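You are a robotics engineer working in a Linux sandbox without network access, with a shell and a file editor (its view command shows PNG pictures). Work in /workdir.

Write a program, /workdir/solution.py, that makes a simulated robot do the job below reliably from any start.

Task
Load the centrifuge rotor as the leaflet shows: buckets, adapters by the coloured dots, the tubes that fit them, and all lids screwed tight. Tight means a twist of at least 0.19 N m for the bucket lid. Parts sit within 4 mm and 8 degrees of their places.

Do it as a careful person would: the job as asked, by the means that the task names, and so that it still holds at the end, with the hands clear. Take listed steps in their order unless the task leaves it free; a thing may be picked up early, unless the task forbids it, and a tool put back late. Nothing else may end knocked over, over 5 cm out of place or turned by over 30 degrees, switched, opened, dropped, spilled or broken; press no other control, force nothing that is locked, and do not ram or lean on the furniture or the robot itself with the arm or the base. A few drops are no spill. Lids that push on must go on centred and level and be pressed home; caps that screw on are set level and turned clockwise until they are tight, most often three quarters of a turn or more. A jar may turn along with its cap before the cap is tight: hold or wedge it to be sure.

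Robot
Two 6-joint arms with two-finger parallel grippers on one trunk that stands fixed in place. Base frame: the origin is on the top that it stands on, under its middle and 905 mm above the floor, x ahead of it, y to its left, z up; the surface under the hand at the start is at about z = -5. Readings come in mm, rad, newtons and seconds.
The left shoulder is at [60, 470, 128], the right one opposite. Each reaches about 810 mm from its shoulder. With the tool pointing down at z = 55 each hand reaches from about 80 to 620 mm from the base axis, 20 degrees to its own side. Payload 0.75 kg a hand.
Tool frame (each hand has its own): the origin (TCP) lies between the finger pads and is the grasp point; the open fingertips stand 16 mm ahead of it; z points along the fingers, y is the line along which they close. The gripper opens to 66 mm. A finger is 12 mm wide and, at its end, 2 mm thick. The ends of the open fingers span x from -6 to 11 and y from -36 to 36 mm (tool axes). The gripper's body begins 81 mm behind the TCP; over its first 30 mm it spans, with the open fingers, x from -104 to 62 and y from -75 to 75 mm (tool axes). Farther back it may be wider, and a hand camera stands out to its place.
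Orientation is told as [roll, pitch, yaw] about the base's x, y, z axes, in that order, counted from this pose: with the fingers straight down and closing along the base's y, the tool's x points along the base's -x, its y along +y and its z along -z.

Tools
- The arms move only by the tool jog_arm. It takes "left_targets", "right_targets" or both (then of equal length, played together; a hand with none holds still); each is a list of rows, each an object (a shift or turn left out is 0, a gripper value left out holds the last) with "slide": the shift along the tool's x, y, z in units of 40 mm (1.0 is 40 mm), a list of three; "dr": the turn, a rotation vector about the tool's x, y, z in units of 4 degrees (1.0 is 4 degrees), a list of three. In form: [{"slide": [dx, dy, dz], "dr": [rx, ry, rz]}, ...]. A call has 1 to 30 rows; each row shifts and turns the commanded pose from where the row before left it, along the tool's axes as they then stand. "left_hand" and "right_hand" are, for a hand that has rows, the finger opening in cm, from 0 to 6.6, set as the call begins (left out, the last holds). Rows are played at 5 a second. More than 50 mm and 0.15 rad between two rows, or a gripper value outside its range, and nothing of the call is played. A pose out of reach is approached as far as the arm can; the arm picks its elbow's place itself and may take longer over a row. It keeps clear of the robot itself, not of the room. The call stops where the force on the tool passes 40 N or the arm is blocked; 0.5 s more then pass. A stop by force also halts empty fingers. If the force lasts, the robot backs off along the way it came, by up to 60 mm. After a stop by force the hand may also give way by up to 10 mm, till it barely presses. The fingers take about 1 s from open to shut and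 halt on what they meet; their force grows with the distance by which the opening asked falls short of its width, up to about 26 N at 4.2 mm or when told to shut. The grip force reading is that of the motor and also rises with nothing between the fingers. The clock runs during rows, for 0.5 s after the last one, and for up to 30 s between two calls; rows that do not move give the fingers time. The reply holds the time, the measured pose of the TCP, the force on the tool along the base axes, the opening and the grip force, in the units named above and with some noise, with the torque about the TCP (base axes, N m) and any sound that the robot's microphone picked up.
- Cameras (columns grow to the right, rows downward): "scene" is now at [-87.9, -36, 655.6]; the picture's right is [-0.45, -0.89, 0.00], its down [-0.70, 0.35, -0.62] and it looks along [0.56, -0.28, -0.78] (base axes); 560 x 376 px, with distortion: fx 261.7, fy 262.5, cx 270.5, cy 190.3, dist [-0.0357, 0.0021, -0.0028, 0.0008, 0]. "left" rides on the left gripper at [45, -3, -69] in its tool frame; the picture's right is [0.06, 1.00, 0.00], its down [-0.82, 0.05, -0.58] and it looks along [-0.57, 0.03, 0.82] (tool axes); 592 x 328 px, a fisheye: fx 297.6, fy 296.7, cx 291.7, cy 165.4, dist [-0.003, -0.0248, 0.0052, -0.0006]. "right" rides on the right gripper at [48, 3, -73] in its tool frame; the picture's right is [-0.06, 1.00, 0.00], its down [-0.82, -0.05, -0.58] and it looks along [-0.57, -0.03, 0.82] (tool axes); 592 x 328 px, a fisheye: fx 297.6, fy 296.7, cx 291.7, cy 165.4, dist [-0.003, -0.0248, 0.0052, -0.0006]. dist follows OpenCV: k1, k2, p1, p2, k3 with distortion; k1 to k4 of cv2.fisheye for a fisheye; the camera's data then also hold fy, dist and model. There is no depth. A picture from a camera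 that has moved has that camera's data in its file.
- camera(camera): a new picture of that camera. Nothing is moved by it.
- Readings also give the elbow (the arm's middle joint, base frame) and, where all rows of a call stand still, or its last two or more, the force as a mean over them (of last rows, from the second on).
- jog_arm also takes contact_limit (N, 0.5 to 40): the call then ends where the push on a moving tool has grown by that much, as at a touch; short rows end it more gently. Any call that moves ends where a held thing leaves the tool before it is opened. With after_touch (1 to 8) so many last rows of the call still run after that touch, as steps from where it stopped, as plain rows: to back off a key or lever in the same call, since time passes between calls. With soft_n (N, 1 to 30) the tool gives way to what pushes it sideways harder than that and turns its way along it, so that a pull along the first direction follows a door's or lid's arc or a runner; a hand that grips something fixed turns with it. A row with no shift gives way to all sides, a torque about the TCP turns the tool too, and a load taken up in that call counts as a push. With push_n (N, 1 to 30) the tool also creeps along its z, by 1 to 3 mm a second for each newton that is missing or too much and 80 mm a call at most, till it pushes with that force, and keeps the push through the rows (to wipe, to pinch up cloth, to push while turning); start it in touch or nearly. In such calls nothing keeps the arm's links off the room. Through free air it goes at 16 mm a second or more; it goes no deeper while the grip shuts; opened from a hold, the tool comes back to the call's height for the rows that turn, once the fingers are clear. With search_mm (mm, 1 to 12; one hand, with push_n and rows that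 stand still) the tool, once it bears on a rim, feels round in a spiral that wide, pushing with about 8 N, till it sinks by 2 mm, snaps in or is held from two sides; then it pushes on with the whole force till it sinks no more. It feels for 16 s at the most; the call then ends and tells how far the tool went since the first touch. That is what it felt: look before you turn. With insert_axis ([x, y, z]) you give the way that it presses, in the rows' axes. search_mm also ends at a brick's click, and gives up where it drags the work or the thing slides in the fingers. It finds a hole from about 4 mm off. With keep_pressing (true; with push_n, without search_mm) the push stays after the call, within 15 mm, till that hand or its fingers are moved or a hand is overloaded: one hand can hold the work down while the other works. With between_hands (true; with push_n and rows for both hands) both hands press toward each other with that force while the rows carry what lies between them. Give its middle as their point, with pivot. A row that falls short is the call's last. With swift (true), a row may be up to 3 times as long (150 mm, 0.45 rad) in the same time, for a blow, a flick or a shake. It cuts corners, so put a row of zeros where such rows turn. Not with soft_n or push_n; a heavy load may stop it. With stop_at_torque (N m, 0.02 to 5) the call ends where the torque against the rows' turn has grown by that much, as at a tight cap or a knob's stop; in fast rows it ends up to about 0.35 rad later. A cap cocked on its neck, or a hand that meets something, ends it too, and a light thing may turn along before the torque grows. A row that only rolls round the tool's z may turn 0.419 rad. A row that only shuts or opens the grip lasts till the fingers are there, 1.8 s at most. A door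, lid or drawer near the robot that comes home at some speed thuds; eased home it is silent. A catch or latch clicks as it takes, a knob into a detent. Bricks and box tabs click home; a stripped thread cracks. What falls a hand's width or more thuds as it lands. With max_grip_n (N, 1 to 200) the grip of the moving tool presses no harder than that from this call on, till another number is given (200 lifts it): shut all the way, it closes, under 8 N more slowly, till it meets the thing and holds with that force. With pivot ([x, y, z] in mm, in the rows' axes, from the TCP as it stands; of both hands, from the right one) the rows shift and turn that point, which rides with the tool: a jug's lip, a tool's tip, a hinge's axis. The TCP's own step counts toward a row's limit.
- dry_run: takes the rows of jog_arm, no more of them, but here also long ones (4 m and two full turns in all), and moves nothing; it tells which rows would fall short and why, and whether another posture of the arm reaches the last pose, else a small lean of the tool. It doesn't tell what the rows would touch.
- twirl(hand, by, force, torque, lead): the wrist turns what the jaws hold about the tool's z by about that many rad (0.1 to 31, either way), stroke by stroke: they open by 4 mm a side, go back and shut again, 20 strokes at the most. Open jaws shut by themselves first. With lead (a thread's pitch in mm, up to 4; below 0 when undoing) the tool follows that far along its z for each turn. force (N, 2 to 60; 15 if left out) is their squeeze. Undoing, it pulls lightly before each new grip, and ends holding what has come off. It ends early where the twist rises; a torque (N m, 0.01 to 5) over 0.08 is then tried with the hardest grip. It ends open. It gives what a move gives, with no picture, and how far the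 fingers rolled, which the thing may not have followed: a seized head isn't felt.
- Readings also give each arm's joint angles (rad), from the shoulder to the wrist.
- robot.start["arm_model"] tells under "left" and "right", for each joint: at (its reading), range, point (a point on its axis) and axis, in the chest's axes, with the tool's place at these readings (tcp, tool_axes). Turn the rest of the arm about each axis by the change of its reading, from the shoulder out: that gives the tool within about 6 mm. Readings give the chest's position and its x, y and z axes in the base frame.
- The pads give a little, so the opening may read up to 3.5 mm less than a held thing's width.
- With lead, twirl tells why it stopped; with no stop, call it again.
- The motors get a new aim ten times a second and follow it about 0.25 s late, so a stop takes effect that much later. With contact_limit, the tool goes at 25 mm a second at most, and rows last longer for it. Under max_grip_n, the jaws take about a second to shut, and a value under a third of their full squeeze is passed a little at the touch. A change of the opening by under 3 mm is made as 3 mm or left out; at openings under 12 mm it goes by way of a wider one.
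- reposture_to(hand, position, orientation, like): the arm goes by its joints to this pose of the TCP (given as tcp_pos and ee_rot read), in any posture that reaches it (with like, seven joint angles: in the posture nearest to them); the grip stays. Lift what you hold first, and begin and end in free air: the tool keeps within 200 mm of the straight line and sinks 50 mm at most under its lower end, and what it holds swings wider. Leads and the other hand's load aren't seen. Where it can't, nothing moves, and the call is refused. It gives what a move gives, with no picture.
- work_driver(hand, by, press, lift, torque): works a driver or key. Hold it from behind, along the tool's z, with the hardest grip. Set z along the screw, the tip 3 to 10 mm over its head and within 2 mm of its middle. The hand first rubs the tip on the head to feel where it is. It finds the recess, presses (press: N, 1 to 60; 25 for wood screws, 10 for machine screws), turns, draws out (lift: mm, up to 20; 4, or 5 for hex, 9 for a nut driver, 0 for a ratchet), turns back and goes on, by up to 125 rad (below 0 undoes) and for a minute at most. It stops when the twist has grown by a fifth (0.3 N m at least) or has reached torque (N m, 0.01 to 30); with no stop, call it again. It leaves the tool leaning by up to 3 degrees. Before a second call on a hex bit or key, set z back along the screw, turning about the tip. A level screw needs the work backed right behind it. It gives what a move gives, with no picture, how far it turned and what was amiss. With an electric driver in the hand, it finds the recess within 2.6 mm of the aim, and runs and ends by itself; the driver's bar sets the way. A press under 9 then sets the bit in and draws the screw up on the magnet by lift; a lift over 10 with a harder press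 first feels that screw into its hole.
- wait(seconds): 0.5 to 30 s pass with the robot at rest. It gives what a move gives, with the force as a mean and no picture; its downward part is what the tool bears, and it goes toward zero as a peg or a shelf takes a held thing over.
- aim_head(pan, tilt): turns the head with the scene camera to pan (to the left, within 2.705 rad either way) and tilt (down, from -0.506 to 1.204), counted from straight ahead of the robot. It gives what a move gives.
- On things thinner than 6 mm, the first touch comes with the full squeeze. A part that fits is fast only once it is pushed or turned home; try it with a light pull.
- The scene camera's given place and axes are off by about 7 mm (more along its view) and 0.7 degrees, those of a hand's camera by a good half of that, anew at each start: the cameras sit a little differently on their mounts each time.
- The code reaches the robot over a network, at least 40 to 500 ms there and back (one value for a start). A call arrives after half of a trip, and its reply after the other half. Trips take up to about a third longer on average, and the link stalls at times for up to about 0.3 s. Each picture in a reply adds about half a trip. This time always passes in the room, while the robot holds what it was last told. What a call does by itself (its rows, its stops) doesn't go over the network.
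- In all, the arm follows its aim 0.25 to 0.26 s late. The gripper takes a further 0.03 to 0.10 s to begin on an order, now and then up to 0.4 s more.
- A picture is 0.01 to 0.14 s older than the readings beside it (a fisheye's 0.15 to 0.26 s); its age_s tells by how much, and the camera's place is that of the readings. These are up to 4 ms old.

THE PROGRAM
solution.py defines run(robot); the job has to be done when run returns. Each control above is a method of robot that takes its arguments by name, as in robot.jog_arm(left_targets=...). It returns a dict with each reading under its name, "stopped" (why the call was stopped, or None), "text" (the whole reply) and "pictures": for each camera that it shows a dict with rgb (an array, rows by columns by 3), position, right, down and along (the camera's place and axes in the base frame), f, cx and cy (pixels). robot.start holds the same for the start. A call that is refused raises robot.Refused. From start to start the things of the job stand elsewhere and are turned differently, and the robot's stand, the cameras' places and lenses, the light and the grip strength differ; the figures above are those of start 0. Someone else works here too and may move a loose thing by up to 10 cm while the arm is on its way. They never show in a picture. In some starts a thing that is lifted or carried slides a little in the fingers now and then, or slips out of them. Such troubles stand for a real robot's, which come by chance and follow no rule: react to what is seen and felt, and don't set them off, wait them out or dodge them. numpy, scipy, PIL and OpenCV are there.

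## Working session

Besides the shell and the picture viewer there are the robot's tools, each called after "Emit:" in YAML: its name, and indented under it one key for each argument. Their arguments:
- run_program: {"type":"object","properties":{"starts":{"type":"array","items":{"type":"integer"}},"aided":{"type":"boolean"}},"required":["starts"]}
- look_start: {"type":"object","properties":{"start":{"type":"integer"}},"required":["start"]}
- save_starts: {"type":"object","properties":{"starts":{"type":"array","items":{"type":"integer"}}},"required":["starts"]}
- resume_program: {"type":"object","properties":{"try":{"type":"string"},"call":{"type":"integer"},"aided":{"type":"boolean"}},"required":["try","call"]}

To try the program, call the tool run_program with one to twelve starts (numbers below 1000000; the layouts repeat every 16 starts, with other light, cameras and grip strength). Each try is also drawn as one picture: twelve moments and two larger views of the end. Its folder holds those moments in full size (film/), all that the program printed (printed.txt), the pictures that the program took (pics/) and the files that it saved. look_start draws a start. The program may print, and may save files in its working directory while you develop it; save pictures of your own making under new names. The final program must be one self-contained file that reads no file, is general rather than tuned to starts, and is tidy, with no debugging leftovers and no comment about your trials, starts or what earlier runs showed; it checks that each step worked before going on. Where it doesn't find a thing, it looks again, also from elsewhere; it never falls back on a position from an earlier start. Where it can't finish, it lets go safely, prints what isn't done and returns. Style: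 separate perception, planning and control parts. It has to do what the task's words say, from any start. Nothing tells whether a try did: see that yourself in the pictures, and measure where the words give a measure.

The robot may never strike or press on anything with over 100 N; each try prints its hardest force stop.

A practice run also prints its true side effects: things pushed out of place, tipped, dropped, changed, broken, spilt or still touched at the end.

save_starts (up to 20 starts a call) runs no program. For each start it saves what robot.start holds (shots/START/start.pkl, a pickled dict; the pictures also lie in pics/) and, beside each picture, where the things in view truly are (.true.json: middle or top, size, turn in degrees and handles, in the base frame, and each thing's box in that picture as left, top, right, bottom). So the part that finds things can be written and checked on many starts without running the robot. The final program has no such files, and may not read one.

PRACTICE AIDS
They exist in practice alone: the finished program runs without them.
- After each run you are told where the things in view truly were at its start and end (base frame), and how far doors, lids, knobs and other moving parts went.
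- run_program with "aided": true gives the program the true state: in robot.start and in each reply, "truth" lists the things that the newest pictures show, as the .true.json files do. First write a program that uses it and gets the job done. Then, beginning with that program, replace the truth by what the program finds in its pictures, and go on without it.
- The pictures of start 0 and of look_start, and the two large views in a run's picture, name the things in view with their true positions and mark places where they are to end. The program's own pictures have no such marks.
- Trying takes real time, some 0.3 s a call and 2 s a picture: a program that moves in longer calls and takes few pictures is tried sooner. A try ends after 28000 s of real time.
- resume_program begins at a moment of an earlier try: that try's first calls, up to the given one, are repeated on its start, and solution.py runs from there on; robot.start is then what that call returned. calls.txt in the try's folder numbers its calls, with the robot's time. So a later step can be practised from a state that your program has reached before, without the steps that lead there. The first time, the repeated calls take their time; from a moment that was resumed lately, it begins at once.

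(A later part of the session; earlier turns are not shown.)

```bash
cd /workdir && cat src/a_geometry.py src/b_parts.py
```

```text
"""Load a swing-out centrifuge rotor: buckets, adapters, tubes, then the lids, screwed tight.

Lengths are in mm and angles in rad; a pose is a 4x4 matrix. The world frame is the robot's
base frame with z = 0 on the tray. A part's own frame has its origin in the middle of its foot.
"""
from contextlib import suppress
from dataclasses import dataclass, field
from itertools import product

import cv2
import numpy as np
from scipy.linalg import block_diag
from scipy.spatial.transform import Rotation

# ======================================================================================
# Geometry
# ======================================================================================

UP = np.array([0.0, 0.0, 1.0])
DOWN = np.diag([-1.0, 1.0, -1.0])


def norm(vector):
    return np.linalg.norm(vector, axis=-1)


def unit(vector):
    vector = np.asarray(vector, float)
    return vector / (norm(vector)[..., None] + 1e-12)


def wrap(angle):
    return (angle + np.pi) % (2 * np.pi) - np.pi


def bearing(vector):
    return np.arctan2(vector[1], vector[0])


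def rot_x(angle):
    c, s = np.cos(angle), np.sin(angle)
    return np.array([[1, 0, 0], [0, c, -s], [0, s, c]])


def rot_y(angle):
    c, s = np.cos(angle), np.sin(angle)
    return np.array([[c, 0, s], [0, 1, 0], [-s, 0, c]])


def rot_z(angle):
    c, s = np.cos(angle), np.sin(angle)
    return np.array([[c, -s, 0], [s, c, 0], [0, 0, 1]])


def make_pose(rotation=np.eye(3), position=(0, 0, 0)):
    pose = np.eye(4)
    pose[:3, :3], pose[:3, 3] = rotation, position
    return pose


def shift(x=0.0, y=0.0, z=0.0):
    return make_pose(position=(x, y, z))


def spin(angle):
    return make_pose(rot_z(angle))


def inverse(pose):
    return make_pose(pose[:3, :3].T, -pose[:3, :3].T @ pose[:3, 3])


def apply(pose, points):
    return np.asarray(points, float) @ pose[:3, :3].T + pose[:3, 3]


def nudged(pose, step):
    """The pose shifted by step[:3] and turned about its own origin by step[3:]."""
    turn = cv2.Rodrigues(np.asarray(step[3:], float))[0]
    return make_pose(turn @ pose[:3, :3], pose[:3, 3] + step[:3])


def offset(pose, reference):
    """The step that nudges the reference onto the pose."""
    turn = Rotation.from_matrix(pose[:3, :3] @ reference[:3, :3].T).as_rotvec()
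    return np.r_[pose[:3, 3] - reference[:3, 3], turn]


def step_map(rotation, lever):
    """Maps a small step to what it is at the end of the lever, then turns it by the rotation."""
    matrix = np.eye(6)
    matrix[:3, 3:] = np.cross(lever, np.eye(3))
    return np.kron(np.eye(2), rotation) @ matrix


def slant(pose, reference=np.eye(4)):
    """The angle between the z axes of two poses."""
    return np.arccos(np.clip(pose[:3, 2] @ reference[:3, 2], -1, 1))


def grid(*axes):
    return np.stack(np.meshgrid(*axes), -1).reshape(-1, len(axes))


def spots_around(centre, ahead, aside, step):
    return centre[:2] + grid(np.arange(-ahead, ahead + 1, step), np.arange(-aside, aside + 1, step))


# ======================================================================================
# The robot's arms
# ======================================================================================

UPPER_ARM = np.array([59.55, 0.0, 300.0])
FOREARM = 300.0
HAND_LENGTH = 199.7
FLANGE = np.array([[0.0, 0, 1], [0, 1, 0], [-1, 0, 0]])
JOINT_MIN = np.array([-3.0, -1.3, 0.42, -2.6, 0.2, -2.98])
JOINT_MAX = np.array([3.0, 1.19, 2.9, 2.6, 2.16, 2.98])
SHOULDERS = {"left": np.array([60.0, 470, 128]), "right": np.array([60.0, -470, 128])}
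FULL_OPENING = 66.0
FINGER_OUTLINE = np.array([[-34, 9, -70], [-2, 0, 16], [9, 0, 16], [9, 2, 16], [16, 18, -20],
                           [20, 22, -22], [21, 40, -22], [23, 48, -32], [30, 60, -70]])


def forward(joints):
    """The tool's pose as seen from the shoulder."""
    upper = rot_z(joints[0]) @ rot_y(joints[1])
    fore = upper @ rot_y(joints[2] - np.pi / 2)
    tool = fore @ rot_x(joints[3]) @ rot_y(joints[4]) @ rot_x(joints[5]) @ FLANGE
    return make_pose(tool, upper @ UPPER_ARM + fore[:, 0] * FOREARM + tool[:, 2] * HAND_LENGTH)


def backward(tool):
    """The joint angles for a tool pose; the elbow comes out straight if it is too far."""
    wrist = tool[:3, 3] - tool[:3, 2] * HAND_LENGTH
    upper, kink = norm(UPPER_ARM), np.arctan2(UPPER_ARM[0], UPPER_ARM[2])
    cosine = (wrist @ wrist - upper ** 2 - FOREARM ** 2) / (2 * upper * FOREARM)
    bend = np.arccos(np.clip(cosine, -1, 1))
    waist = bearing(wrist)
    shoulder = (np.arctan2(norm(wrist[:2]), wrist[2]) - kink
                - np.arctan2(FOREARM * np.sin(bend), upper + FOREARM * np.cos(bend)))
    fore = rot_z(waist) @ rot_y(shoulder + bend + kink - np.pi / 2)
    hand = fore.T @ tool[:3, :3] @ FLANGE.T
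    return np.array([waist, shoulder, bend + kink, np.arctan2(hand[1, 0], -hand[2, 0]),
                     np.arccos(np.clip(hand[0, 0], -1, 1)), np.arctan2(hand[0, 1], hand[0, 2])])


# ======================================================================================
# The parts
# ======================================================================================

DARKER, ANY, LIGHTER = -1, 0, 1
COLOUR_CUES = {"bright": 2, "orange": 3, "blue": 4, "yellow": 5}


@dataclass(frozen=True)
class Shape:
    """A round part. An edge's cue tells what the picture turns to on crossing it inward."""
    colour: str
    height: float
    barrels: tuple      # (bottom, top, radius); the first is the one to grip
    rings: tuple        # round edges: (height, radius, cue)
    walls: tuple        # side outlines: (bottom, top, radius, cue)

    @property
    def radius(self):
        return self.barrels[0][2]

    @property
    def coloured(self):
        """The bottom and the top of the stretch that has the colour."""
        return self.barrels[0][0] * (self.colour == "orange"), self.height


def adapter_shape(colour, bore):
    own = COLOUR_CUES[colour]
    return Shape(colour, 90, ((3, 88.2, 21.5),),
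                 ((90, 21.5, own), (88, bore, DARKER), (2.6, 21.3, own)), ((4, 88, 21.5, own),))


def tube_shape(cap, body, cone):
    orange, bright = COLOUR_CUES["orange"], COLOUR_CUES["bright"]
    return Shape("orange", 114.5, ((104, 114.5, cap), (cone, 104, body), (0, cone, body / 2)),
                 ((114.5, cap, orange), (104, cap, orange), (cone, body, bright)),
                 ((cone + 5, 100, body, bright),))


SHAPES = {
    "rotor": Shape("dark", 10.2, ((2, 10.2, 99.7),), ((10.2, 99.7, ANY), (1.7, 99.7, DARKER)), ()),
    "bucket": Shape("dark", 78, ((67, 78, 24.5), (3.1, 67, 25.6)),
                    ((78, 23.2, DARKER), (3.1, 25.6, ANY)), ((5, 64, 25.6, ANY),)),
    "blue adapter": adapter_shape("blue", 14.75),
    "yellow adapter": adapter_shape("yellow", 8.75),
    "wide tube": tube_shape(16.8, 13.8, 15),
    "slim tube": tube_shape(10.8, 7.8, 15.5),
    "lid": Shape("clear", 61.2, ((11.4, 61.2, 27.2), (0, 11.4, 28.6)),
                 ((61.2, 27.2, ANY), (0, 28.6, DARKER), (11.4, 28.6, LIGHTER)),
                 ((14, 60, 27.2, ANY),)),
}
WANTED = {"rotor": 1, "blue adapter": 2, "yellow adapter": 2, "wide tube": 2, "slim tube": 2,
          "bucket": 4, "lid": 4}

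PIN_HEIGHT, PIN_RADIUS, PIN_END = 45.7, 3.5, 35.6
HUB_HALF, HUB_TOP = 35.4, 67.3
DOT_PLACE, DOT_RADIUS = 24.0, 7.85
FORK_INNER, FORK_OUTER, FORK_END = 27.4, 36.6, 85.0
SLOT_PLACE = 68.0
RACK_FLOOR, RACK_TOP = 4.0, 40.0

STANDING = [np.eye(4)]
LYING = make_pose(rot_y(np.pi / 2))
ATTITUDES = STANDING + [make_pose(DOWN)] + [spin(angle) @ LYING for angle in np.radians(np.arange(0, 360, 15))]


def rested(kind, pose):
    """The nearest pose in which a part rests on the tray: on an end or lying; a tube stands in the rack."""
    shape, axis = SHAPES[kind], pose[:3, 2]
    level = unit(axis * (UP if abs(axis[2]) > 0.7 else 1 - UP))
    pose = nudged(pose, np.r_[0, 0, 0, np.cross(axis, level)])
    pose[2, 3] = (shape.radius * norm(level[:2]) + shape.height * (level[2] < 0)
                  + RACK_FLOOR * (level[2] > 0 and kind.endswith("tube")))
    return pose


def ring_edges(height, radius, cue, count, centre=(0, 0)):
    """Edge samples are rows of point, tangent, inward direction and cue."""
    angle = np.arange(count) * 2 * np.pi / count
    c, s, zero = np.cos(angle), np.sin(angle), np.zeros(count)
    return np.stack([centre[0] + radius * c, centre[1] + radius * s, zero + height,
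                     -s, c, zero, -c, -s, zero, zero + cue], 1)


def line_edges(start, end, inward, cue, count):
    rest = np.r_[unit(np.subtract(end, start)), inward, cue]
    return np.hstack([np.linspace(start, end, count), np.tile(rest, (count, 1))])


def wall_edges(bottom, top, radius, cue, eye, count):
    spread = np.arccos(min(radius / (norm(eye[:2]) + 1e-9), 1))
    sides = [rot_z(bearing(eye) + sign * spread)[:, 0] for sign in (1, -1)]
    return np.vstack([line_edges(side * radius + UP * bottom, side * radius + UP * top,
                                 -side, cue, count) for side in sides])


def moved_edges(pose, edges):
    turn = pose[:3, :3].T
    return np.hstack([apply(pose, edges[:, :3]), edges[:, 3:6] @ turn, edges[:, 6:9] @ turn,
                      edges[:, 9:]])


def pin_edges(eye):
    edges = []
    for sign in (1, -1):
        pin = make_pose(rot_x(sign * np.pi / 2), UP * PIN_HEIGHT)
        sides = wall_edges(28, PIN_END - 1, PIN_RADIUS, ANY, apply(inverse(pin), eye), 5)
        edges.append(moved_edges(pin, np.vstack([sides, ring_edges(PIN_END, PIN_RADIUS, ANY, 8)])))
    return np.vstack(edges)


def hub_edges():
    quarter = [ring_edges(HUB_TOP + 0.3, DOT_RADIUS, ANY, 16, (DOT_PLACE, 0)),
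               line_edges((HUB_HALF, -23, HUB_TOP), (HUB_HALF, 23, HUB_TOP), (-1, 0, 0), LIGHTER, 9)]
    for y, inward in ((FORK_INNER, 1), (FORK_OUTER, -1), (-FORK_INNER, -1), (-FORK_OUTER, 1)):
        quarter.append(line_edges((41, y, HUB_TOP), (56, y, HUB_TOP), (0, inward, 0), LIGHTER, 4))
    return np.vstack([moved_edges(spin(k * np.pi / 2), np.vstack(quarter)) for k in range(4)])


HUB_EDGES = hub_edges()
HUB_BOXES = [(30, HUB_TOP, -HUB_HALF, HUB_HALF, -HUB_HALF, HUB_HALF)] + [
    (42, HUB_TOP, *box) for band in ((FORK_INNER, FORK_OUTER), (-FORK_OUTER, -FORK_INNER))
    for box in ((-FORK_END, FORK_END, *band), (*band, -FORK_END, FORK_END))]


def edges_of(kind, eye):
    """All edge samples of a part as seen from the eye, both in the part's frame."""
    shape = SHAPES[kind]
    edges = [ring_edges(*ring, int(36 + 0.7 * ring[1])) for ring in shape.rings]
    if shape.colour != "dark" and eye[2] > shape.height:
        # The near half of the top's rim is a mere crease and hardly shows.
        edges[0] = edges[0][((edges[0][:, :3] - eye) * edges[0][:, 6:9]).sum(1) < 0]
    edges += [wall_edges(*wall, eye, 12) for wall in shape.walls]
    if kind == "bucket":
        edges.append(pin_edges(eye))
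    if kind == "rotor":
        edges.append(HUB_EDGES)
    return np.vstack(edges)


def hidden_by(kind, points, eye, margin):
    """Which of the points the part, swollen by the margin, hides from the eye."""
    ray = eye - points + 1e-9

    def slab(axis, low, high):
        ends = (np.array([[low - margin], [high + margin]]) - points[:, axis]) / ray[:, axis]
        return ends.min(0), ends.max(0)

    def disc(radius):
        a, b = (ray[:, :2] ** 2).sum(1), (ray[:, :2] * points[:, :2]).sum(1)
        c = (points[:, :2] ** 2).sum(1) - (radius + margin) ** 2
        root = np.sqrt(np.maximum(b * b - a * c, 0))
        return (-b - root) / a, (-b + root) / a

    solids = [(slab(2, bottom, top), disc(radius)) for bottom, top, radius in SHAPES[kind].barrels]
    if kind == "rotor":
        solids += [(slab(2, *box[:2]), slab(0, *box[2:4]), slab(1, *box[4:])) for box in HUB_BOXES]
    hidden = np.zeros(len(points), bool)
    for spans in map(np.array, solids):
        hidden |= np.maximum(spans[:, 0].max(0), 0) < np.minimum(spans[:, 1].min(0), 1)
    return hidden
```

```bash
cd /workdir && cat src/c_perception.py | head -330
```

```text
# ======================================================================================
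# Perception
# ======================================================================================


class Lens:
    """Maps points in a camera's frame to pixels."""

    def __init__(self, picture):
        self.focal = np.array([picture["f"], picture.get("fy", picture["f"])])
        self.centre = np.array([picture["cx"], picture["cy"]])
        self.terms = np.r_[picture.get("dist", ()), np.zeros(5)]
        self.fisheye = picture.get("model") == "fisheye"

    def project(self, points):
        k = self.terms
        if self.fisheye:
            radius = np.hypot(points[..., 0], points[..., 1]) + 1e-9
            angle = np.arctan2(radius, points[..., 2])
            a2 = np.minimum(angle ** 2, 2.2)
            bent = angle * (1 + a2 * (k[0] + a2 * (k[1] + a2 * (k[2] + a2 * k[3]))))
            flat = points[..., :2] * (bent / radius)[..., None]
        else:
            depth = np.maximum(points[..., 2], 1)
            x, y = points[..., 0] / depth, points[..., 1] / depth
            r2 = np.minimum(x * x + y * y, 4)
            gain = 1 + r2 * (k[0] + r2 * (k[1] + r2 * k[4]))
            flat = np.stack([x * gain + 2 * k[2] * x * y + k[3] * (r2 + 2 * x * x),
                             y * gain + 2 * k[3] * x * y + k[2] * (r2 + 2 * y * y)], -1)
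        return flat * self.focal + self.centre


def sample(image, pixels):
    """The image's values at pixels given in an array of any shape."""
    shape = pixels.shape[:-1]
    table = pixels.reshape(-1, shape[-1], 2).astype(np.float32)
    values = cv2.remap(image, table, None, cv2.INTER_LINEAR, borderMode=cv2.BORDER_REPLICATE)
    return values.reshape(shape + image.shape[2:])


def ramp(value, low, high):
    return np.clip((value - low) / (high - low), 0, 1)


def likeness(rgb, colour):
    """How much white-balanced pixels look like the named colour, from 0 to 1."""
    red, green, blue = np.moveaxis(np.log(rgb + 8), -1, 0)
    grey = rgb.mean(-1)
    if colour == "bright":
        return ramp(grey, 30, 55)
    if colour == "yellow":
        return ramp(green - blue, 0.15, 0.7) * ramp(red - green, 0.5, 0.35)
    if colour == "orange":
        return ramp(red - green, 0.2, 0.5)
    if colour == "blue":
        return ramp(blue - red, 0.3, 0.8) * ramp(grey, 5, 15)
    plain = ramp(np.abs(blue - red), 0.7, 0.45)
    if colour == "dark":
        return ramp(grey, 100, 45) * np.maximum(plain, ramp(grey, 25, 15))
    return ramp(blue - red, -0.1, -0.01) * ramp(grey, 25, 45) * plain


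def step_strength(step, outside, inside, cues):
    """How strongly colour steps, and the colours on both sides of them, agree with their cues."""
    strength = np.where(np.abs(cues) == 1, cues * step.sum(-1) / np.sqrt(3), norm(step))
    for colour, cue in COLOUR_CUES.items():
        these = np.broadcast_to(cues == cue, strength.shape)
        if these.any():
            gain = likeness(inside[these], colour) - (colour != "bright") * likeness(outside[these], colour)
            strength[these] *= ramp(gain, 0.02, 0.15)
    return strength


@dataclass
class Outline:
    """Visible edge samples: points in the camera's frame, their pixels and inward normals."""
    points: np.ndarray
    pixels: np.ndarray
    normals: np.ndarray
    cues: np.ndarray


@dataclass
class Fit:
    """A part's pose in the camera's frame, and how many of how many edge samples bear it out."""
    seen_at: np.ndarray
    match: float = 0.0
    count: int = 0

    @property
    def support(self):
        return self.count * (self.match - 0.45)


class View:
    """One picture, white-balanced, with the rig and the reading that it was taken at."""

    def __init__(self, picture, rig, reading, opening=None):
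        self.lens, self.rig, self.reading = Lens(picture), rig, reading
        image = cv2.GaussianBlur(np.asarray(picture["rgb"], np.float32), (0, 0), 0.7)
        some = image[::4, ::4].reshape(-1, 3)
        white = np.median(some[some.sum(1) >= np.percentile(some.sum(1), 60)], 0)
        self.image = image * (140 / (white + 1))
        self.grain = np.percentile(norm(self.image[::4, 2::4] - self.image[::4, :-2:4]), 40) / 2
        self.blurred = {}
        rows, columns = np.indices(image.shape[:2])
        self.usable = np.zeros(image.shape[:2], np.uint8)
        self.usable[4:-4, 4:-4] = 1
        if self.lens.fisheye:
            radius = np.hypot(columns - self.lens.centre[0], rows - self.lens.centre[1])
            self.usable[radius > image.shape[1] / 2] = 0
        if opening is not None:
            self._blank_fingers(opening)

    def _blank_fingers(self, opening):
        outline = np.vstack(np.linspace(FINGER_OUTLINE, np.roll(FINGER_OUTLINE, -1, 0), 8, axis=1))
        for side in (1, -1):
            finger = apply(inverse(self.rig.mount()), (outline + [0, opening / 2, 0]) * [1, side, 1])
            polygon = [np.round(self.lens.project(finger)).astype(np.int32)]
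            cv2.fillPoly(self.usable, polygon, 0)
            cv2.polylines(self.usable, polygon, True, 0, 7)

    def blank(self, balls):
        """Leave out the part of the picture that balls (x, y, z, radius) cover."""
        points = apply(inverse(self.rig.camera(self.reading)), balls[:, :3])
        sizes = self.lens.focal[0] * balls[:, 3] * norm(points) / np.maximum(points[:, 2], 1) ** 2
        for pixel, size, depth in zip(self.lens.project(points), sizes, points[:, 2]):
            if depth > 150:
                cv2.circle(self.usable, (int(pixel[0]), int(pixel[1])), int(size), 0, -1)

    def outline(self, thing, seen_at, others=(), edges=None):
        """The visible edges of a thing; others are (kind, pose) pairs, all in the camera's frame."""
        eye = inverse(seen_at)[:3, 3]
        edges = edges_of(thing.kind, eye) if edges is None else edges
        edges = edges[(edges[:, 2] >= thing.sunk) & ~hidden_by(thing.kind, edges[:, :3], eye, -0.3)]
        edges = moved_edges(seen_at, edges)
        if len(edges):
            edges = edges[sample(self.usable, self.lens.project(edges[:, :3])) > 0]
        for other, pose in others if len(edges) else ():
            back = inverse(pose)
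            edges = edges[~hidden_by(other, apply(back, edges[:, :3]), back[:3, 3], 1.0)]
        points = edges[:, :3]
        pixels = self.lens.project(points)
        normals = unit((self.lens.project(points + 0.1 * edges[:, 3:6]) - pixels)[:, ::-1] * [-1, 1])
        inward = self.lens.project(points + 0.1 * edges[:, 6:9]) - pixels
        normals *= np.where((inward * normals).sum(1) < 0, -1, 1)[:, None]
        return Outline(points, pixels, normals, edges[:, 9])

    def contrast(self, pixels, normals, cues, blur):
        """How well the picture bears out edges at these pixels, from 0 to 1 for each."""
        if blur not in self.blurred:
            self.blurred[blur] = cv2.GaussianBlur(self.image, (0, 0), blur)
        outer, inner = (sample(self.blurred[blur], pixels + way * blur * normals) for way in (-1.5, 1.5))
        strength = np.maximum(step_strength(inner - outer, outer, inner, cues), 0) / np.sqrt(2 * (outer + inner).mean(-1) + 1)
        return strength / (strength + 1.5) * sample(self.usable, pixels)

    def align(self, outlines, origin, covariance):
        """The likely rigid motion about the origin that best lays the outlines on the picture."""
        points, normals, cues = (np.concatenate([getattr(o, name) for o in outlines])
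                                 for name in ("points", "normals", "cues"))
        some = slice(None, None, len(points) // 160 + 1)
        values, vectors = np.linalg.eigh(covariance)
        root = vectors * np.sqrt(np.maximum(values, 0))
        random = np.random.default_rng(0)
        best = np.zeros((1, 6))
        for count, spread, blur in ((1500, 1.2, 3.0), (600, 0.35, 2.0), (400, 0.15, 1.3), (300, 0.07, 1.0)):
            draws = best[random.integers(len(best), size=count)] + spread * random.normal(size=(count, 6))
            draws = np.vstack([best, np.zeros(6), draws])
            steps = draws @ root.T
            turns = Rotation.from_rotvec(steps[:, 3:]).as_matrix().transpose(0, 2, 1)
            moved = (points[some] - origin) @ turns + (origin + steps[:, None, :3])
            score = self.contrast(self.lens.project(moved), normals[some], cues[some], blur).mean(1)
            best = draws[np.argsort(0.002 * (draws ** 2).sum(1) - score)[:8]]
        return nudged(shift(*origin), root @ best[0]) @ shift(*-origin)

    def nearest_edges(self, outline, reach):
        """For each sample, the distance along its normal to an edge, and that edge's weight."""
        steps = np.arange(-reach - 3, reach + 3.01, 0.5)
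        line = outline.pixels[:, None] + outline.normals[:, None] * steps[:, None]
        along = (outline.normals[:, ::-1] * [-1, 1])[:, None]
        profile = sum(sample(self.image, line + along * a) for a in (-1.5, -0.5, 0.5, 1.5)) / 4
        strength = step_strength((profile[:, 7:-4] - profile[:, 4:-7]) / 1.5, profile[:, :-11], profile[:, 11:],
                                 outline.cues[:, None])
        places = (steps[8:-5] + steps[5:-8]) / 2
        before, here, after = strength[:, :-2], strength[:, 1:-1], strength[:, 2:]
        peaks = np.where((here >= before) & (here > after), here * np.exp(-(places / reach) ** 2), 0)
        best = np.arange(len(peaks)), peaks.argmax(1)
        bend = np.minimum(before[best] - 2 * here[best] + after[best], -1e-9)
        distance = places[best[1]] + 0.25 * np.clip((before[best] - after[best]) / bend, -1, 1)
        floor = 0.7 + 1.2 * self.grain
        found = outline.pixels + outline.normals * distance[:, None]
        askew = norm(sample(self.image, found + 1.5 * along[:, 0]) - sample(self.image, found - 1.5 * along[:, 0]))
        parallel = ramp(askew / 3 / (np.abs(here[best]) + floor), 0.5, 0.25)
        return distance, ramp(here[best], floor, floor + 3) * parallel * (peaks[best] > 0)

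    def evidence(self, outline, seen_at, reach):
        """What the edges say about a part's pose: information, pull and the share that matches."""
        distance, weight = self.nearest_edges(outline, reach)
        slope = np.stack([((self.lens.project(outline.points + 0.01 * axis) - outline.pixels)
                           * outline.normals).sum(1) / 0.01 for axis in np.eye(3)], 1)
        rows = np.hstack([slope, np.cross(outline.points - seen_at[:3, 3], slope)])
        weighted = rows * (weight / (1 + (3.5 * distance / reach) ** 2) / 0.7 ** 2)[:, None]
        information, pull = rows.T @ weighted, weighted.T @ distance
        middle = outline.points.mean(0)
        blur = block_diag(np.eye(3) * (0.1 + 0.001 * norm(middle)) ** 2
                          + np.outer(middle, middle) * 0.007 ** 2, np.eye(3) * 0.004 ** 2)
        to_origin = step_map(np.eye(3), seen_at[:3, 3] - middle)
        soften = np.linalg.inv(np.eye(6) + information @ to_origin @ blur @ to_origin.T)
        return soften @ information, soften @ pull, np.mean(weight * (np.abs(distance) < 1.3))

    def fit(self, thing, seen_at, covariance, others, reaches=(6, 4, 2.5, 2)):
        """Fit one thing to the edges near it, sought within so many pixels in each round."""
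        start = seen_at
        for reach in reaches:
            outline = self.outline(thing, seen_at, others)
            if len(outline.cues) < 20:
                return Fit(start)
            information, pull, match = self.evidence(outline, seen_at, reach)
            pull = pull + information @ offset(seen_at, start)
            seen_at = nudged(start, np.linalg.solve(np.eye(6) + covariance @ information, covariance @ pull))
        return Fit(seen_at, match, len(outline.cues))

    def best_fit(self, thing, guesses, covariance, others):
        """The best of the fits from the most promising guesses."""
        outlines = [self.outline(thing, guess, others) for guess in guesses]
        scores = [np.sum(self.contrast(o.pixels, o.normals, o.cues, 2.0 if self.lens.fisheye else 1.0) - 0.2)
                  if len(o.cues) else 0 for o in outlines]
        fits = [self.fit(thing, guesses[index], covariance, others) for index in np.argsort(scores)[-6:]]
        return max(fits, key=lambda fit: fit.support)

    def silhouette_scores(self, kind, camera, feet, axis):
        """How well the part's colour fills its silhouette, for many places at once."""
        (bottom, top), radius = SHAPES[kind].coloured, SHAPES[kind].radius
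        middles = feet + axis * (bottom + top) / 2
        to_eye = camera[:3, 3] - middles
        axes = axis * np.where(to_eye @ axis < 0, -1, 1)[:, None]
        across = unit(np.cross(axes, to_eye))
        frames = np.stack([np.cross(across, axes), across, axes], 1)
        arc, wall = np.linspace(-1.3, 1.3, 7), np.linspace(-0.8, 0.8, 4)
        angle = np.r_[arc, arc + np.pi, np.full(4, 1.5), np.full(4, -1.5)]
        pattern = np.stack([np.cos(angle), np.sin(angle), np.r_[-np.ones(7), np.ones(7), wall, wall]], 1)
        band = np.maximum(1.3 * norm(to_eye) / self.lens.focal[0], 3.5)[:, None, None]

        def look(sizes):
            pixels = self.lens.project(apply(inverse(camera), middles[:, None] + (pattern * sizes) @ frames))
            return sample(self.image, pixels), sample(self.usable, pixels)

        size, colour = np.array([radius, radius, (top - bottom) / 2]), SHAPES[kind].colour
        (inner, _), (outer, usable), (core, _) = look(size - band), look(size + band), look(size / 2)
        if colour == "clear":
            step = likeness(inner, colour) * ramp(norm(inner - outer), 6, 26) - 0.45
        else:
            step = likeness(inner, colour) - likeness(outer, colour)
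        return (step * usable).mean(1) * np.sqrt(likeness(core, colour).mean(1))

    def pin_turn(self, bucket, seen_at, others):
        """The turn of a bucket about its axis that puts its pins where the picture shows them."""
        def score(turn):
            pose = seen_at @ spin(turn)
            pins = self.outline(bucket, pose, others, pin_edges(inverse(pose)[:3, 3]))
            if len(pins.cues) < 3:
                return 0
            distance, weight = self.nearest_edges(pins, 2.5)
            # A pin glints on its inside and has plain ground about it.
            mm = self.lens.focal[0] / norm(pins.points).mean()
            across = pins.pixels + np.multiply.outer([1.7 * mm, 0, -2.5, -2.5 - 1.5 * mm], pins.normals)
            texture = [1.5, 3, -2.25, -2.25] @ self.contrast(across, pins.normals, pins.cues, 0.6)
            return np.sum(weight * np.exp(-distance ** 2 / 2) + texture - 0.25)

        return max(np.radians(np.arange(-90, 90)), key=lambda turn: score(turn) - min(10 * abs(turn), 1.5))


class HeadRig:
    """The scene camera; its values are how far it truly sits from its given place."""
    DOUBT = np.array([7, 7, 12, 0.012, 0.012, 0.012])
    DRIFT = np.array([0.5, 0.5, 0.5, 0.001, 0.001, 0.001])

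    def __init__(self):
        self.values = np.zeros(6)
        self.slots = None

    def camera(self, reading, change=0.0):
        return reading @ nudged(np.eye(4), self.values + change)


class HandRig:
    """An arm with its camera; its values are the errors of joints, base, camera mount and tool."""
    DOUBT = np.repeat([0.012, 0.045, 6, 0.006, 3.5, 0.005, 0.5, 0.002], 3)
    DRIFT = np.repeat([1e-4, 2e-4, 0.05, 1e-4, 0.02, 2e-5, 0, 0], 3)
    SAG = slice(18, 24)

    def __init__(self, shoulder, given_mount):
        self.shoulder, self.given_mount = shoulder, given_mount
        self.values = np.zeros(24)
        self.slots = None

    def mount(self, change=0.0):
        return nudged(self.given_mount, (self.values + change)[12:18])

    def tool(self, joints, change=0.0):
        values = self.values + change
        base = nudged(shift(*self.shoulder), values[6:12])
        return nudged(base @ forward(joints + values[:6]), values[self.SAG])

    def camera(self, joints, change=0.0):
        return self.tool(joints, change) @ self.mount(change)

    def body(self, joints):
        """Balls (x, y, z, radius) that cover the arm."""
        tool = self.tool(joints)
        knots = [(*self.shoulder, 70), (*(self.shoulder + rot_z(joints[0]) @ rot_y(joints[1]) @ UPPER_ARM), 70),
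                 (*apply(tool, -UP * HAND_LENGTH), 55), (*apply(tool, (-15, 0, -100)), 95), (*tool[:3, 3], 45)]
        return np.vstack(np.linspace(knots[:-1], knots[1:], 8))

    def joints(self, tool):
        """The joint readings at which the tool truly has this pose."""
        base = nudged(shift(*self.shoulder), self.values[6:12])
        return backward(inverse(base) @ nudged(tool, -self.values[self.SAG])) - self.values[:6]

    def reaches(self, tool, spare=0.0):
        joints = self.joints(tool)
        return bool(np.all(joints > JOINT_MIN + spare) and np.all(joints < JOINT_MAX - spare / 3))


class Thing:
    """A part on the bench, in the hand or in the rotor."""

    def __init__(self, kind, pose=None, slots=None):
        self.kind, self.shape, self.pose, self.slots = kind, SHAPES[kind], pose, slots
        self.is_tube = kind.endswith("tube")
```

```bash
cd /workdir && cat src/c_perception.py | tail -n +331
```

```text
        self.sunk = (RACK_TOP - RACK_FLOOR) * self.is_tube      # how much of its lower end is out of sight
        self.home = pose        # where it last stood
        self.held = False
        self.seated = False
        self.astray = False     # it has moved by itself, so that it may rest in any way
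        self.misses = 0.0       # about how many whole views of it have failed to show it, in a row

    @property
    def lost(self):
        return self.misses > 1.2

    def lose(self):
        self.misses, self.astray = np.inf, True

    @property
    def top(self):
        return apply(self.pose, UP * self.shape.height)

    @property
    def middle(self):
        return apply(self.pose, UP * self.shape.height / 2)


class World:
    """Estimates the poses of the things and the errors of the rigs together (a Kalman filter)."""
    MATCH = 0.3

    def __init__(self, rigs):
        self.covariance = np.zeros((0, 0))
        self.things = []
        for rig in rigs:
            rig.slots = self._allot(rig.DOUBT)

    def _allot(self, doubt):
        first = len(self.covariance)
        self.covariance = block_diag(self.covariance, np.diag(np.square(doubt)))
        return np.arange(first, first + len(doubt))

    def _forget(self, slots, covariance):
        self.covariance[slots] = self.covariance[:, slots] = 0
        self.covariance[np.ix_(slots, slots)] = covariance

    def of_kind(self, kind):
        return [thing for thing in self.things if thing.kind == kind]

    def add(self, kind, pose):
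        thing = Thing(kind, pose, self._allot(np.ones(6)))
        self.things.append(thing)
        return thing

    def widen(self, things, doubt, frame=None):
        """Allow that the things have moved as one by the doubt, given along and about the frame's axes."""
        frame = shift(*things[0].pose[:3, 3]) if frame is None else frame
        slots = np.concatenate([thing.slots for thing in things])
        spread = np.vstack([step_map(frame[:3, :3], apply(inverse(frame), thing.pose[:3, 3])) * doubt
                            for thing in things])
        self.covariance[np.ix_(slots, slots)] += spread @ spread.T

    def loosen(self, thing, doubt, frame=None):
        """Trust the thing's pose only to within the doubt, whatever was known of it before."""
        self._forget(thing.slots, 0)
        self.widen([thing], doubt, frame)

    def loosen_resting(self, thing, distance):
        if thing.astray:
            self.loosen(thing, [distance, distance, 2, 0.02, 0.02, 0.08], shift(*thing.middle))
        else:
            lean = 0.006 if thing.is_tube else 0.001
            self.loosen(thing, [distance, distance, 0.3, lean, lean, 0.08])

    def _in_camera(self, view, change=None):
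        """The things' poses in the camera's frame, as they would be after this change of the estimate."""
        change = np.zeros(len(self.covariance)) if change is None else change
        back = inverse(view.rig.camera(view.reading, change[view.rig.slots]))
        riding = inverse(view.rig.camera(view.reading))
        return {thing: (riding if thing.held else back) @ nudged(thing.pose, change[thing.slots])
                for thing in self.things if not thing.lost}

    @staticmethod
    def _camera_slope(view, change):
        camera = view.rig.camera(view.reading, change)
        return camera, np.stack([offset(view.rig.camera(view.reading, change + 1e-5 * axis), camera) / 1e-5
                                 for axis in np.eye(len(change))], 1)

    @staticmethod
    def _in_front(thing, seen_at):
        """The other things that may hide some of this one."""
        def cone(body):
            middle = apply(seen_at[body], UP * body.shape.height / 2)
            size = np.hypot(body.shape.radius + 10, body.shape.height / 2)
            return unit(middle), np.arcsin(min(size / norm(middle), 1))

        axis, width = cone(thing)
        cones = {other: cone(other) for other in seen_at if other is not thing}
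        return [(other.kind, seen_at[other]) for other, (towards, wide) in cones.items()
                if towards @ axis > np.cos(width + wide)]

    def _outlines(self, view, seen_at, things):
        outlines = {thing: view.outline(thing, seen_at[thing], self._in_front(thing, seen_at))
                    for thing in things if thing in seen_at}
        return {thing: outline for thing, outline in outlines.items() if len(outline.cues) >= 20}

    def _first_guess(self, view, sought):
        """Lay the outlines roughly on the picture where the estimate is too unsure to follow edges."""
        rig = view.rig
        seen_at = self._in_camera(view)
        camera, slope = self._camera_slope(view, 0 * rig.values)
        into_camera = step_map(camera[:3, :3].T, np.zeros(3))
        slope = into_camera @ slope
        doubt = slope @ self.covariance[np.ix_(rig.slots, rig.slots)] @ slope.T
        if np.trace(doubt[3:, 3:]) > 0.012 ** 2 or np.trace(doubt[:3, :3]) > 3.0 ** 2:
            outlines = self._outlines(view, seen_at, [thing for thing in seen_at if not thing.held])
            if outlines:
                motion = view.align(outlines.values(), np.zeros(3), doubt)
                seen_at = {thing: pose if thing.held else motion @ pose for thing, pose in seen_at.items()}
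        for thing, outline in self._outlines(view, seen_at, sought).items():
            doubt = into_camera @ self.covariance[np.ix_(thing.slots, thing.slots)] @ into_camera.T
            others = self._in_front(thing, seen_at)
            aligned = view.align([outline], seen_at[thing][:3, 3], doubt) @ seen_at[thing]
            fits = [view.fit(thing, seen_at[thing], doubt, others, (2.5, 2, 2)),
                    view.fit(thing, seen_at[thing], doubt, others), view.fit(thing, aligned, doubt, others)]
            seen_at[thing] = fits[np.argmax([fit.support - 3 * rank for rank, fit in enumerate(fits)])].seen_at
        return seen_at

    def _weigh(self, view, evidence, seen_at, change):
        """One Gauss-Newton step on the estimate's change; also gives the covariance after it."""
        rig, size = view.rig, len(change)
        camera, slope = self._camera_slope(view, change[rig.slots])
        expected = self._in_camera(view, change)
        information, pull = np.zeros((size, size)), np.zeros(size)
        for thing, (weight, towards, _) in evidence.items():
            by_rig = -step_map(camera[:3, :3].T, camera[:3, :3] @ expected[thing][:3, 3]) @ slope
            rows = np.hstack([by_rig * (not thing.held), step_map(camera[:3, :3].T, np.zeros(3))])
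            slots = np.r_[rig.slots, thing.slots]
            miss = offset(expected[thing], seen_at[thing]) - rows @ change[slots]
            information[np.ix_(slots, slots)] += rows.T @ weight @ rows
            pull[slots] += rows.T @ (towards - weight @ miss)
        after = np.linalg.solve(np.eye(size) + self.covariance @ information, self.covariance)
        return after @ pull, (after + after.T) / 2

    def observe(self, view, sought=()):
        """Correct the estimate by one picture; tells how well each thing in view matches it."""
        rig = view.rig
        self.covariance[rig.slots, rig.slots] += rig.DRIFT ** 2
        if isinstance(rig, HandRig):
            before = rig.tool(view.reading)
            rig.values[rig.SAG] = 0
            self._forget(rig.slots[rig.SAG], np.diag(rig.DOUBT[rig.SAG] ** 2))
            for thing in self.things:
                if thing.held:
                    thing.pose = rig.tool(view.reading) @ inverse(before) @ thing.pose
        seen_at = self._first_guess(view, sought)
        change, matches = np.zeros(len(self.covariance)), {}
        for reach, least in ((6, 0), (4, 0), (2.5, self.MATCH - 0.05), (2, self.MATCH)):
            evidence = {thing: view.evidence(outline, seen_at[thing], min(reach, 2.5) if thing in sought else reach)
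                        for thing, outline in self._outlines(view, seen_at, seen_at).items()}
            matches = {thing: found[2] for thing, found in evidence.items()}
            evidence = {thing: found for thing, found in evidence.items() if matches[thing] >= least}
            for _ in range(2):
                change, after = self._weigh(view, evidence, seen_at, change)
            seen_at = self._in_camera(view, change)
        if max(matches.values(), default=0) > self.MATCH + 0.1:
            self.covariance = after
            rig.values += change[rig.slots]
            for thing, pose in seen_at.items():
                thing.pose = rig.camera(view.reading) @ pose
            self._count_misses(view, seen_at, matches)
        return matches

    def _count_misses(self, view, seen_at, matches):
        for thing, outline in self._outlines(view, seen_at, matches).items():
            if matches[thing] > self.MATCH + 0.05:
                thing.misses = 0
            elif matches[thing] < (0.25 if view.lens.fisheye else 0.15) and not (thing.held or thing.seated):
                thing.misses += min(len(outline.cues) / 100, 1)

    def reconsider(self, view, things, motions):
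        """Move the things by one of the motions if the last then fits the picture clearly better."""
        thing, camera, seen_at = things[-1], view.rig.camera(view.reading), self._in_camera(view)
        others = self._in_front(thing, {t: pose for t, pose in seen_at.items() if t not in things[:-1]})
        others = [] if thing.held else others
        freedom = np.diag(np.repeat([2, 0.02], 3) ** 2)
        best = view.best_fit(thing, [inverse(camera) @ motion @ thing.pose for motion in motions], freedom, others)
        if best.support > max(view.fit(thing, seen_at[thing], freedom, others).support, 0) + 10:
            self.move(things, camera @ best.seen_at @ inverse(thing.pose))

    @staticmethod
    def move(things, motion):
        for thing in things:
            thing.pose = motion @ thing.pose

    def aim_pins(self, view, bucket):
        seen_at = self._in_camera(view)
        bucket.pose = bucket.pose @ spin(view.pin_turn(bucket, seen_at[bucket], self._in_front(bucket, seen_at)))

    def search(self, view, kind, spots, attitudes):
        """Poses of parts of this kind at spots that no known thing takes up, best first."""
        shape, camera = SHAPES[kind], view.rig.camera(view.reading)
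        known = [thing for thing in self.things if not (thing.lost or thing.seated and kind == "rotor")]
        for other in known:
            spots = spots[norm(spots - other.middle[:2]) > other.shape.radius + shape.radius - 6]
        if not len(spots):
            return []
        others = [(other.kind, inverse(camera) @ other.pose) for other in known]
        spots = np.c_[spots, np.zeros(len(spots))]
        rests = [rested(kind, attitude @ shift(z=-np.mean(shape.coloured))) for attitude in attitudes]
        scores = np.array([view.silhouette_scores(kind, camera, spots + rest[:3, 3], rest[:3, 2]) for rest in rests])
        freedom = step_map(camera[:3, :3].T, np.zeros(3)) * [5, 5, 2, 0.01, 0.01, 0.1]
        found = []
        for _ in range(16):
            colour = scores.max()
            if colour < 0.08:
                break
            near = norm(spots - spots[scores.max(0).argmax()]) < 1.2 * shape.radius + 5
            guesses = [shift(*spot) @ rest for rest, row in zip(rests, scores[:, near])
                       for spot in spots[near][np.argsort(-row)[:60 // len(rests)]]]
            if kind == "rotor":
                *guesses, colour = self._read_dots(view, camera, guesses[0])
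            fit = view.best_fit(Thing(kind), inverse(camera) @ guesses, freedom @ freedom.T, others)
            if fit.match > (0.55 if kind == "lid" else max(0.42, 0.95 - colour)):
                found.append((fit.match + colour / 2, rested(kind, camera @ fit.seen_at)))
            scores[:, near] = 0
        poses = []
        for _, pose in sorted(found, key=lambda entry: -entry[0]):
            if all(norm(pose[:2, 3] - other[:2, 3]) > 1.8 * shape.radius for other in poses):
                poses.append(pose)
        return poses

    @staticmethod
    def _read_dots(view, camera, pose):
        """The rotor's pose with the blue dots on its x axis, and how clearly the dots show."""
        tries = grid(np.arange(-10, 11, 2), np.arange(-10, 11, 2), np.radians(np.arange(-90, 90, 3)))
        dot = ring_edges(0, DOT_RADIUS * 0.6, ANY, 6)[:, :3]
        scores = 0
        for quarter, colour in enumerate(("blue", "yellow") * 2):
            angle = tries[:, 2] + quarter * np.pi / 2
            centres = np.c_[tries[:, 0] + DOT_PLACE * np.cos(angle), tries[:, 1] + DOT_PLACE * np.sin(angle),
                            np.full(len(tries), HUB_TOP)]
            pixels = view.lens.project(apply(inverse(camera) @ pose, centres[:, None] + dot))
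            scores = scores + likeness(sample(view.image, pixels), colour).mean(1) / 4
        x, y, yaw = tries[np.argmax(scores)]
        return pose @ shift(x, y) @ spin(yaw), np.max(scores)
```

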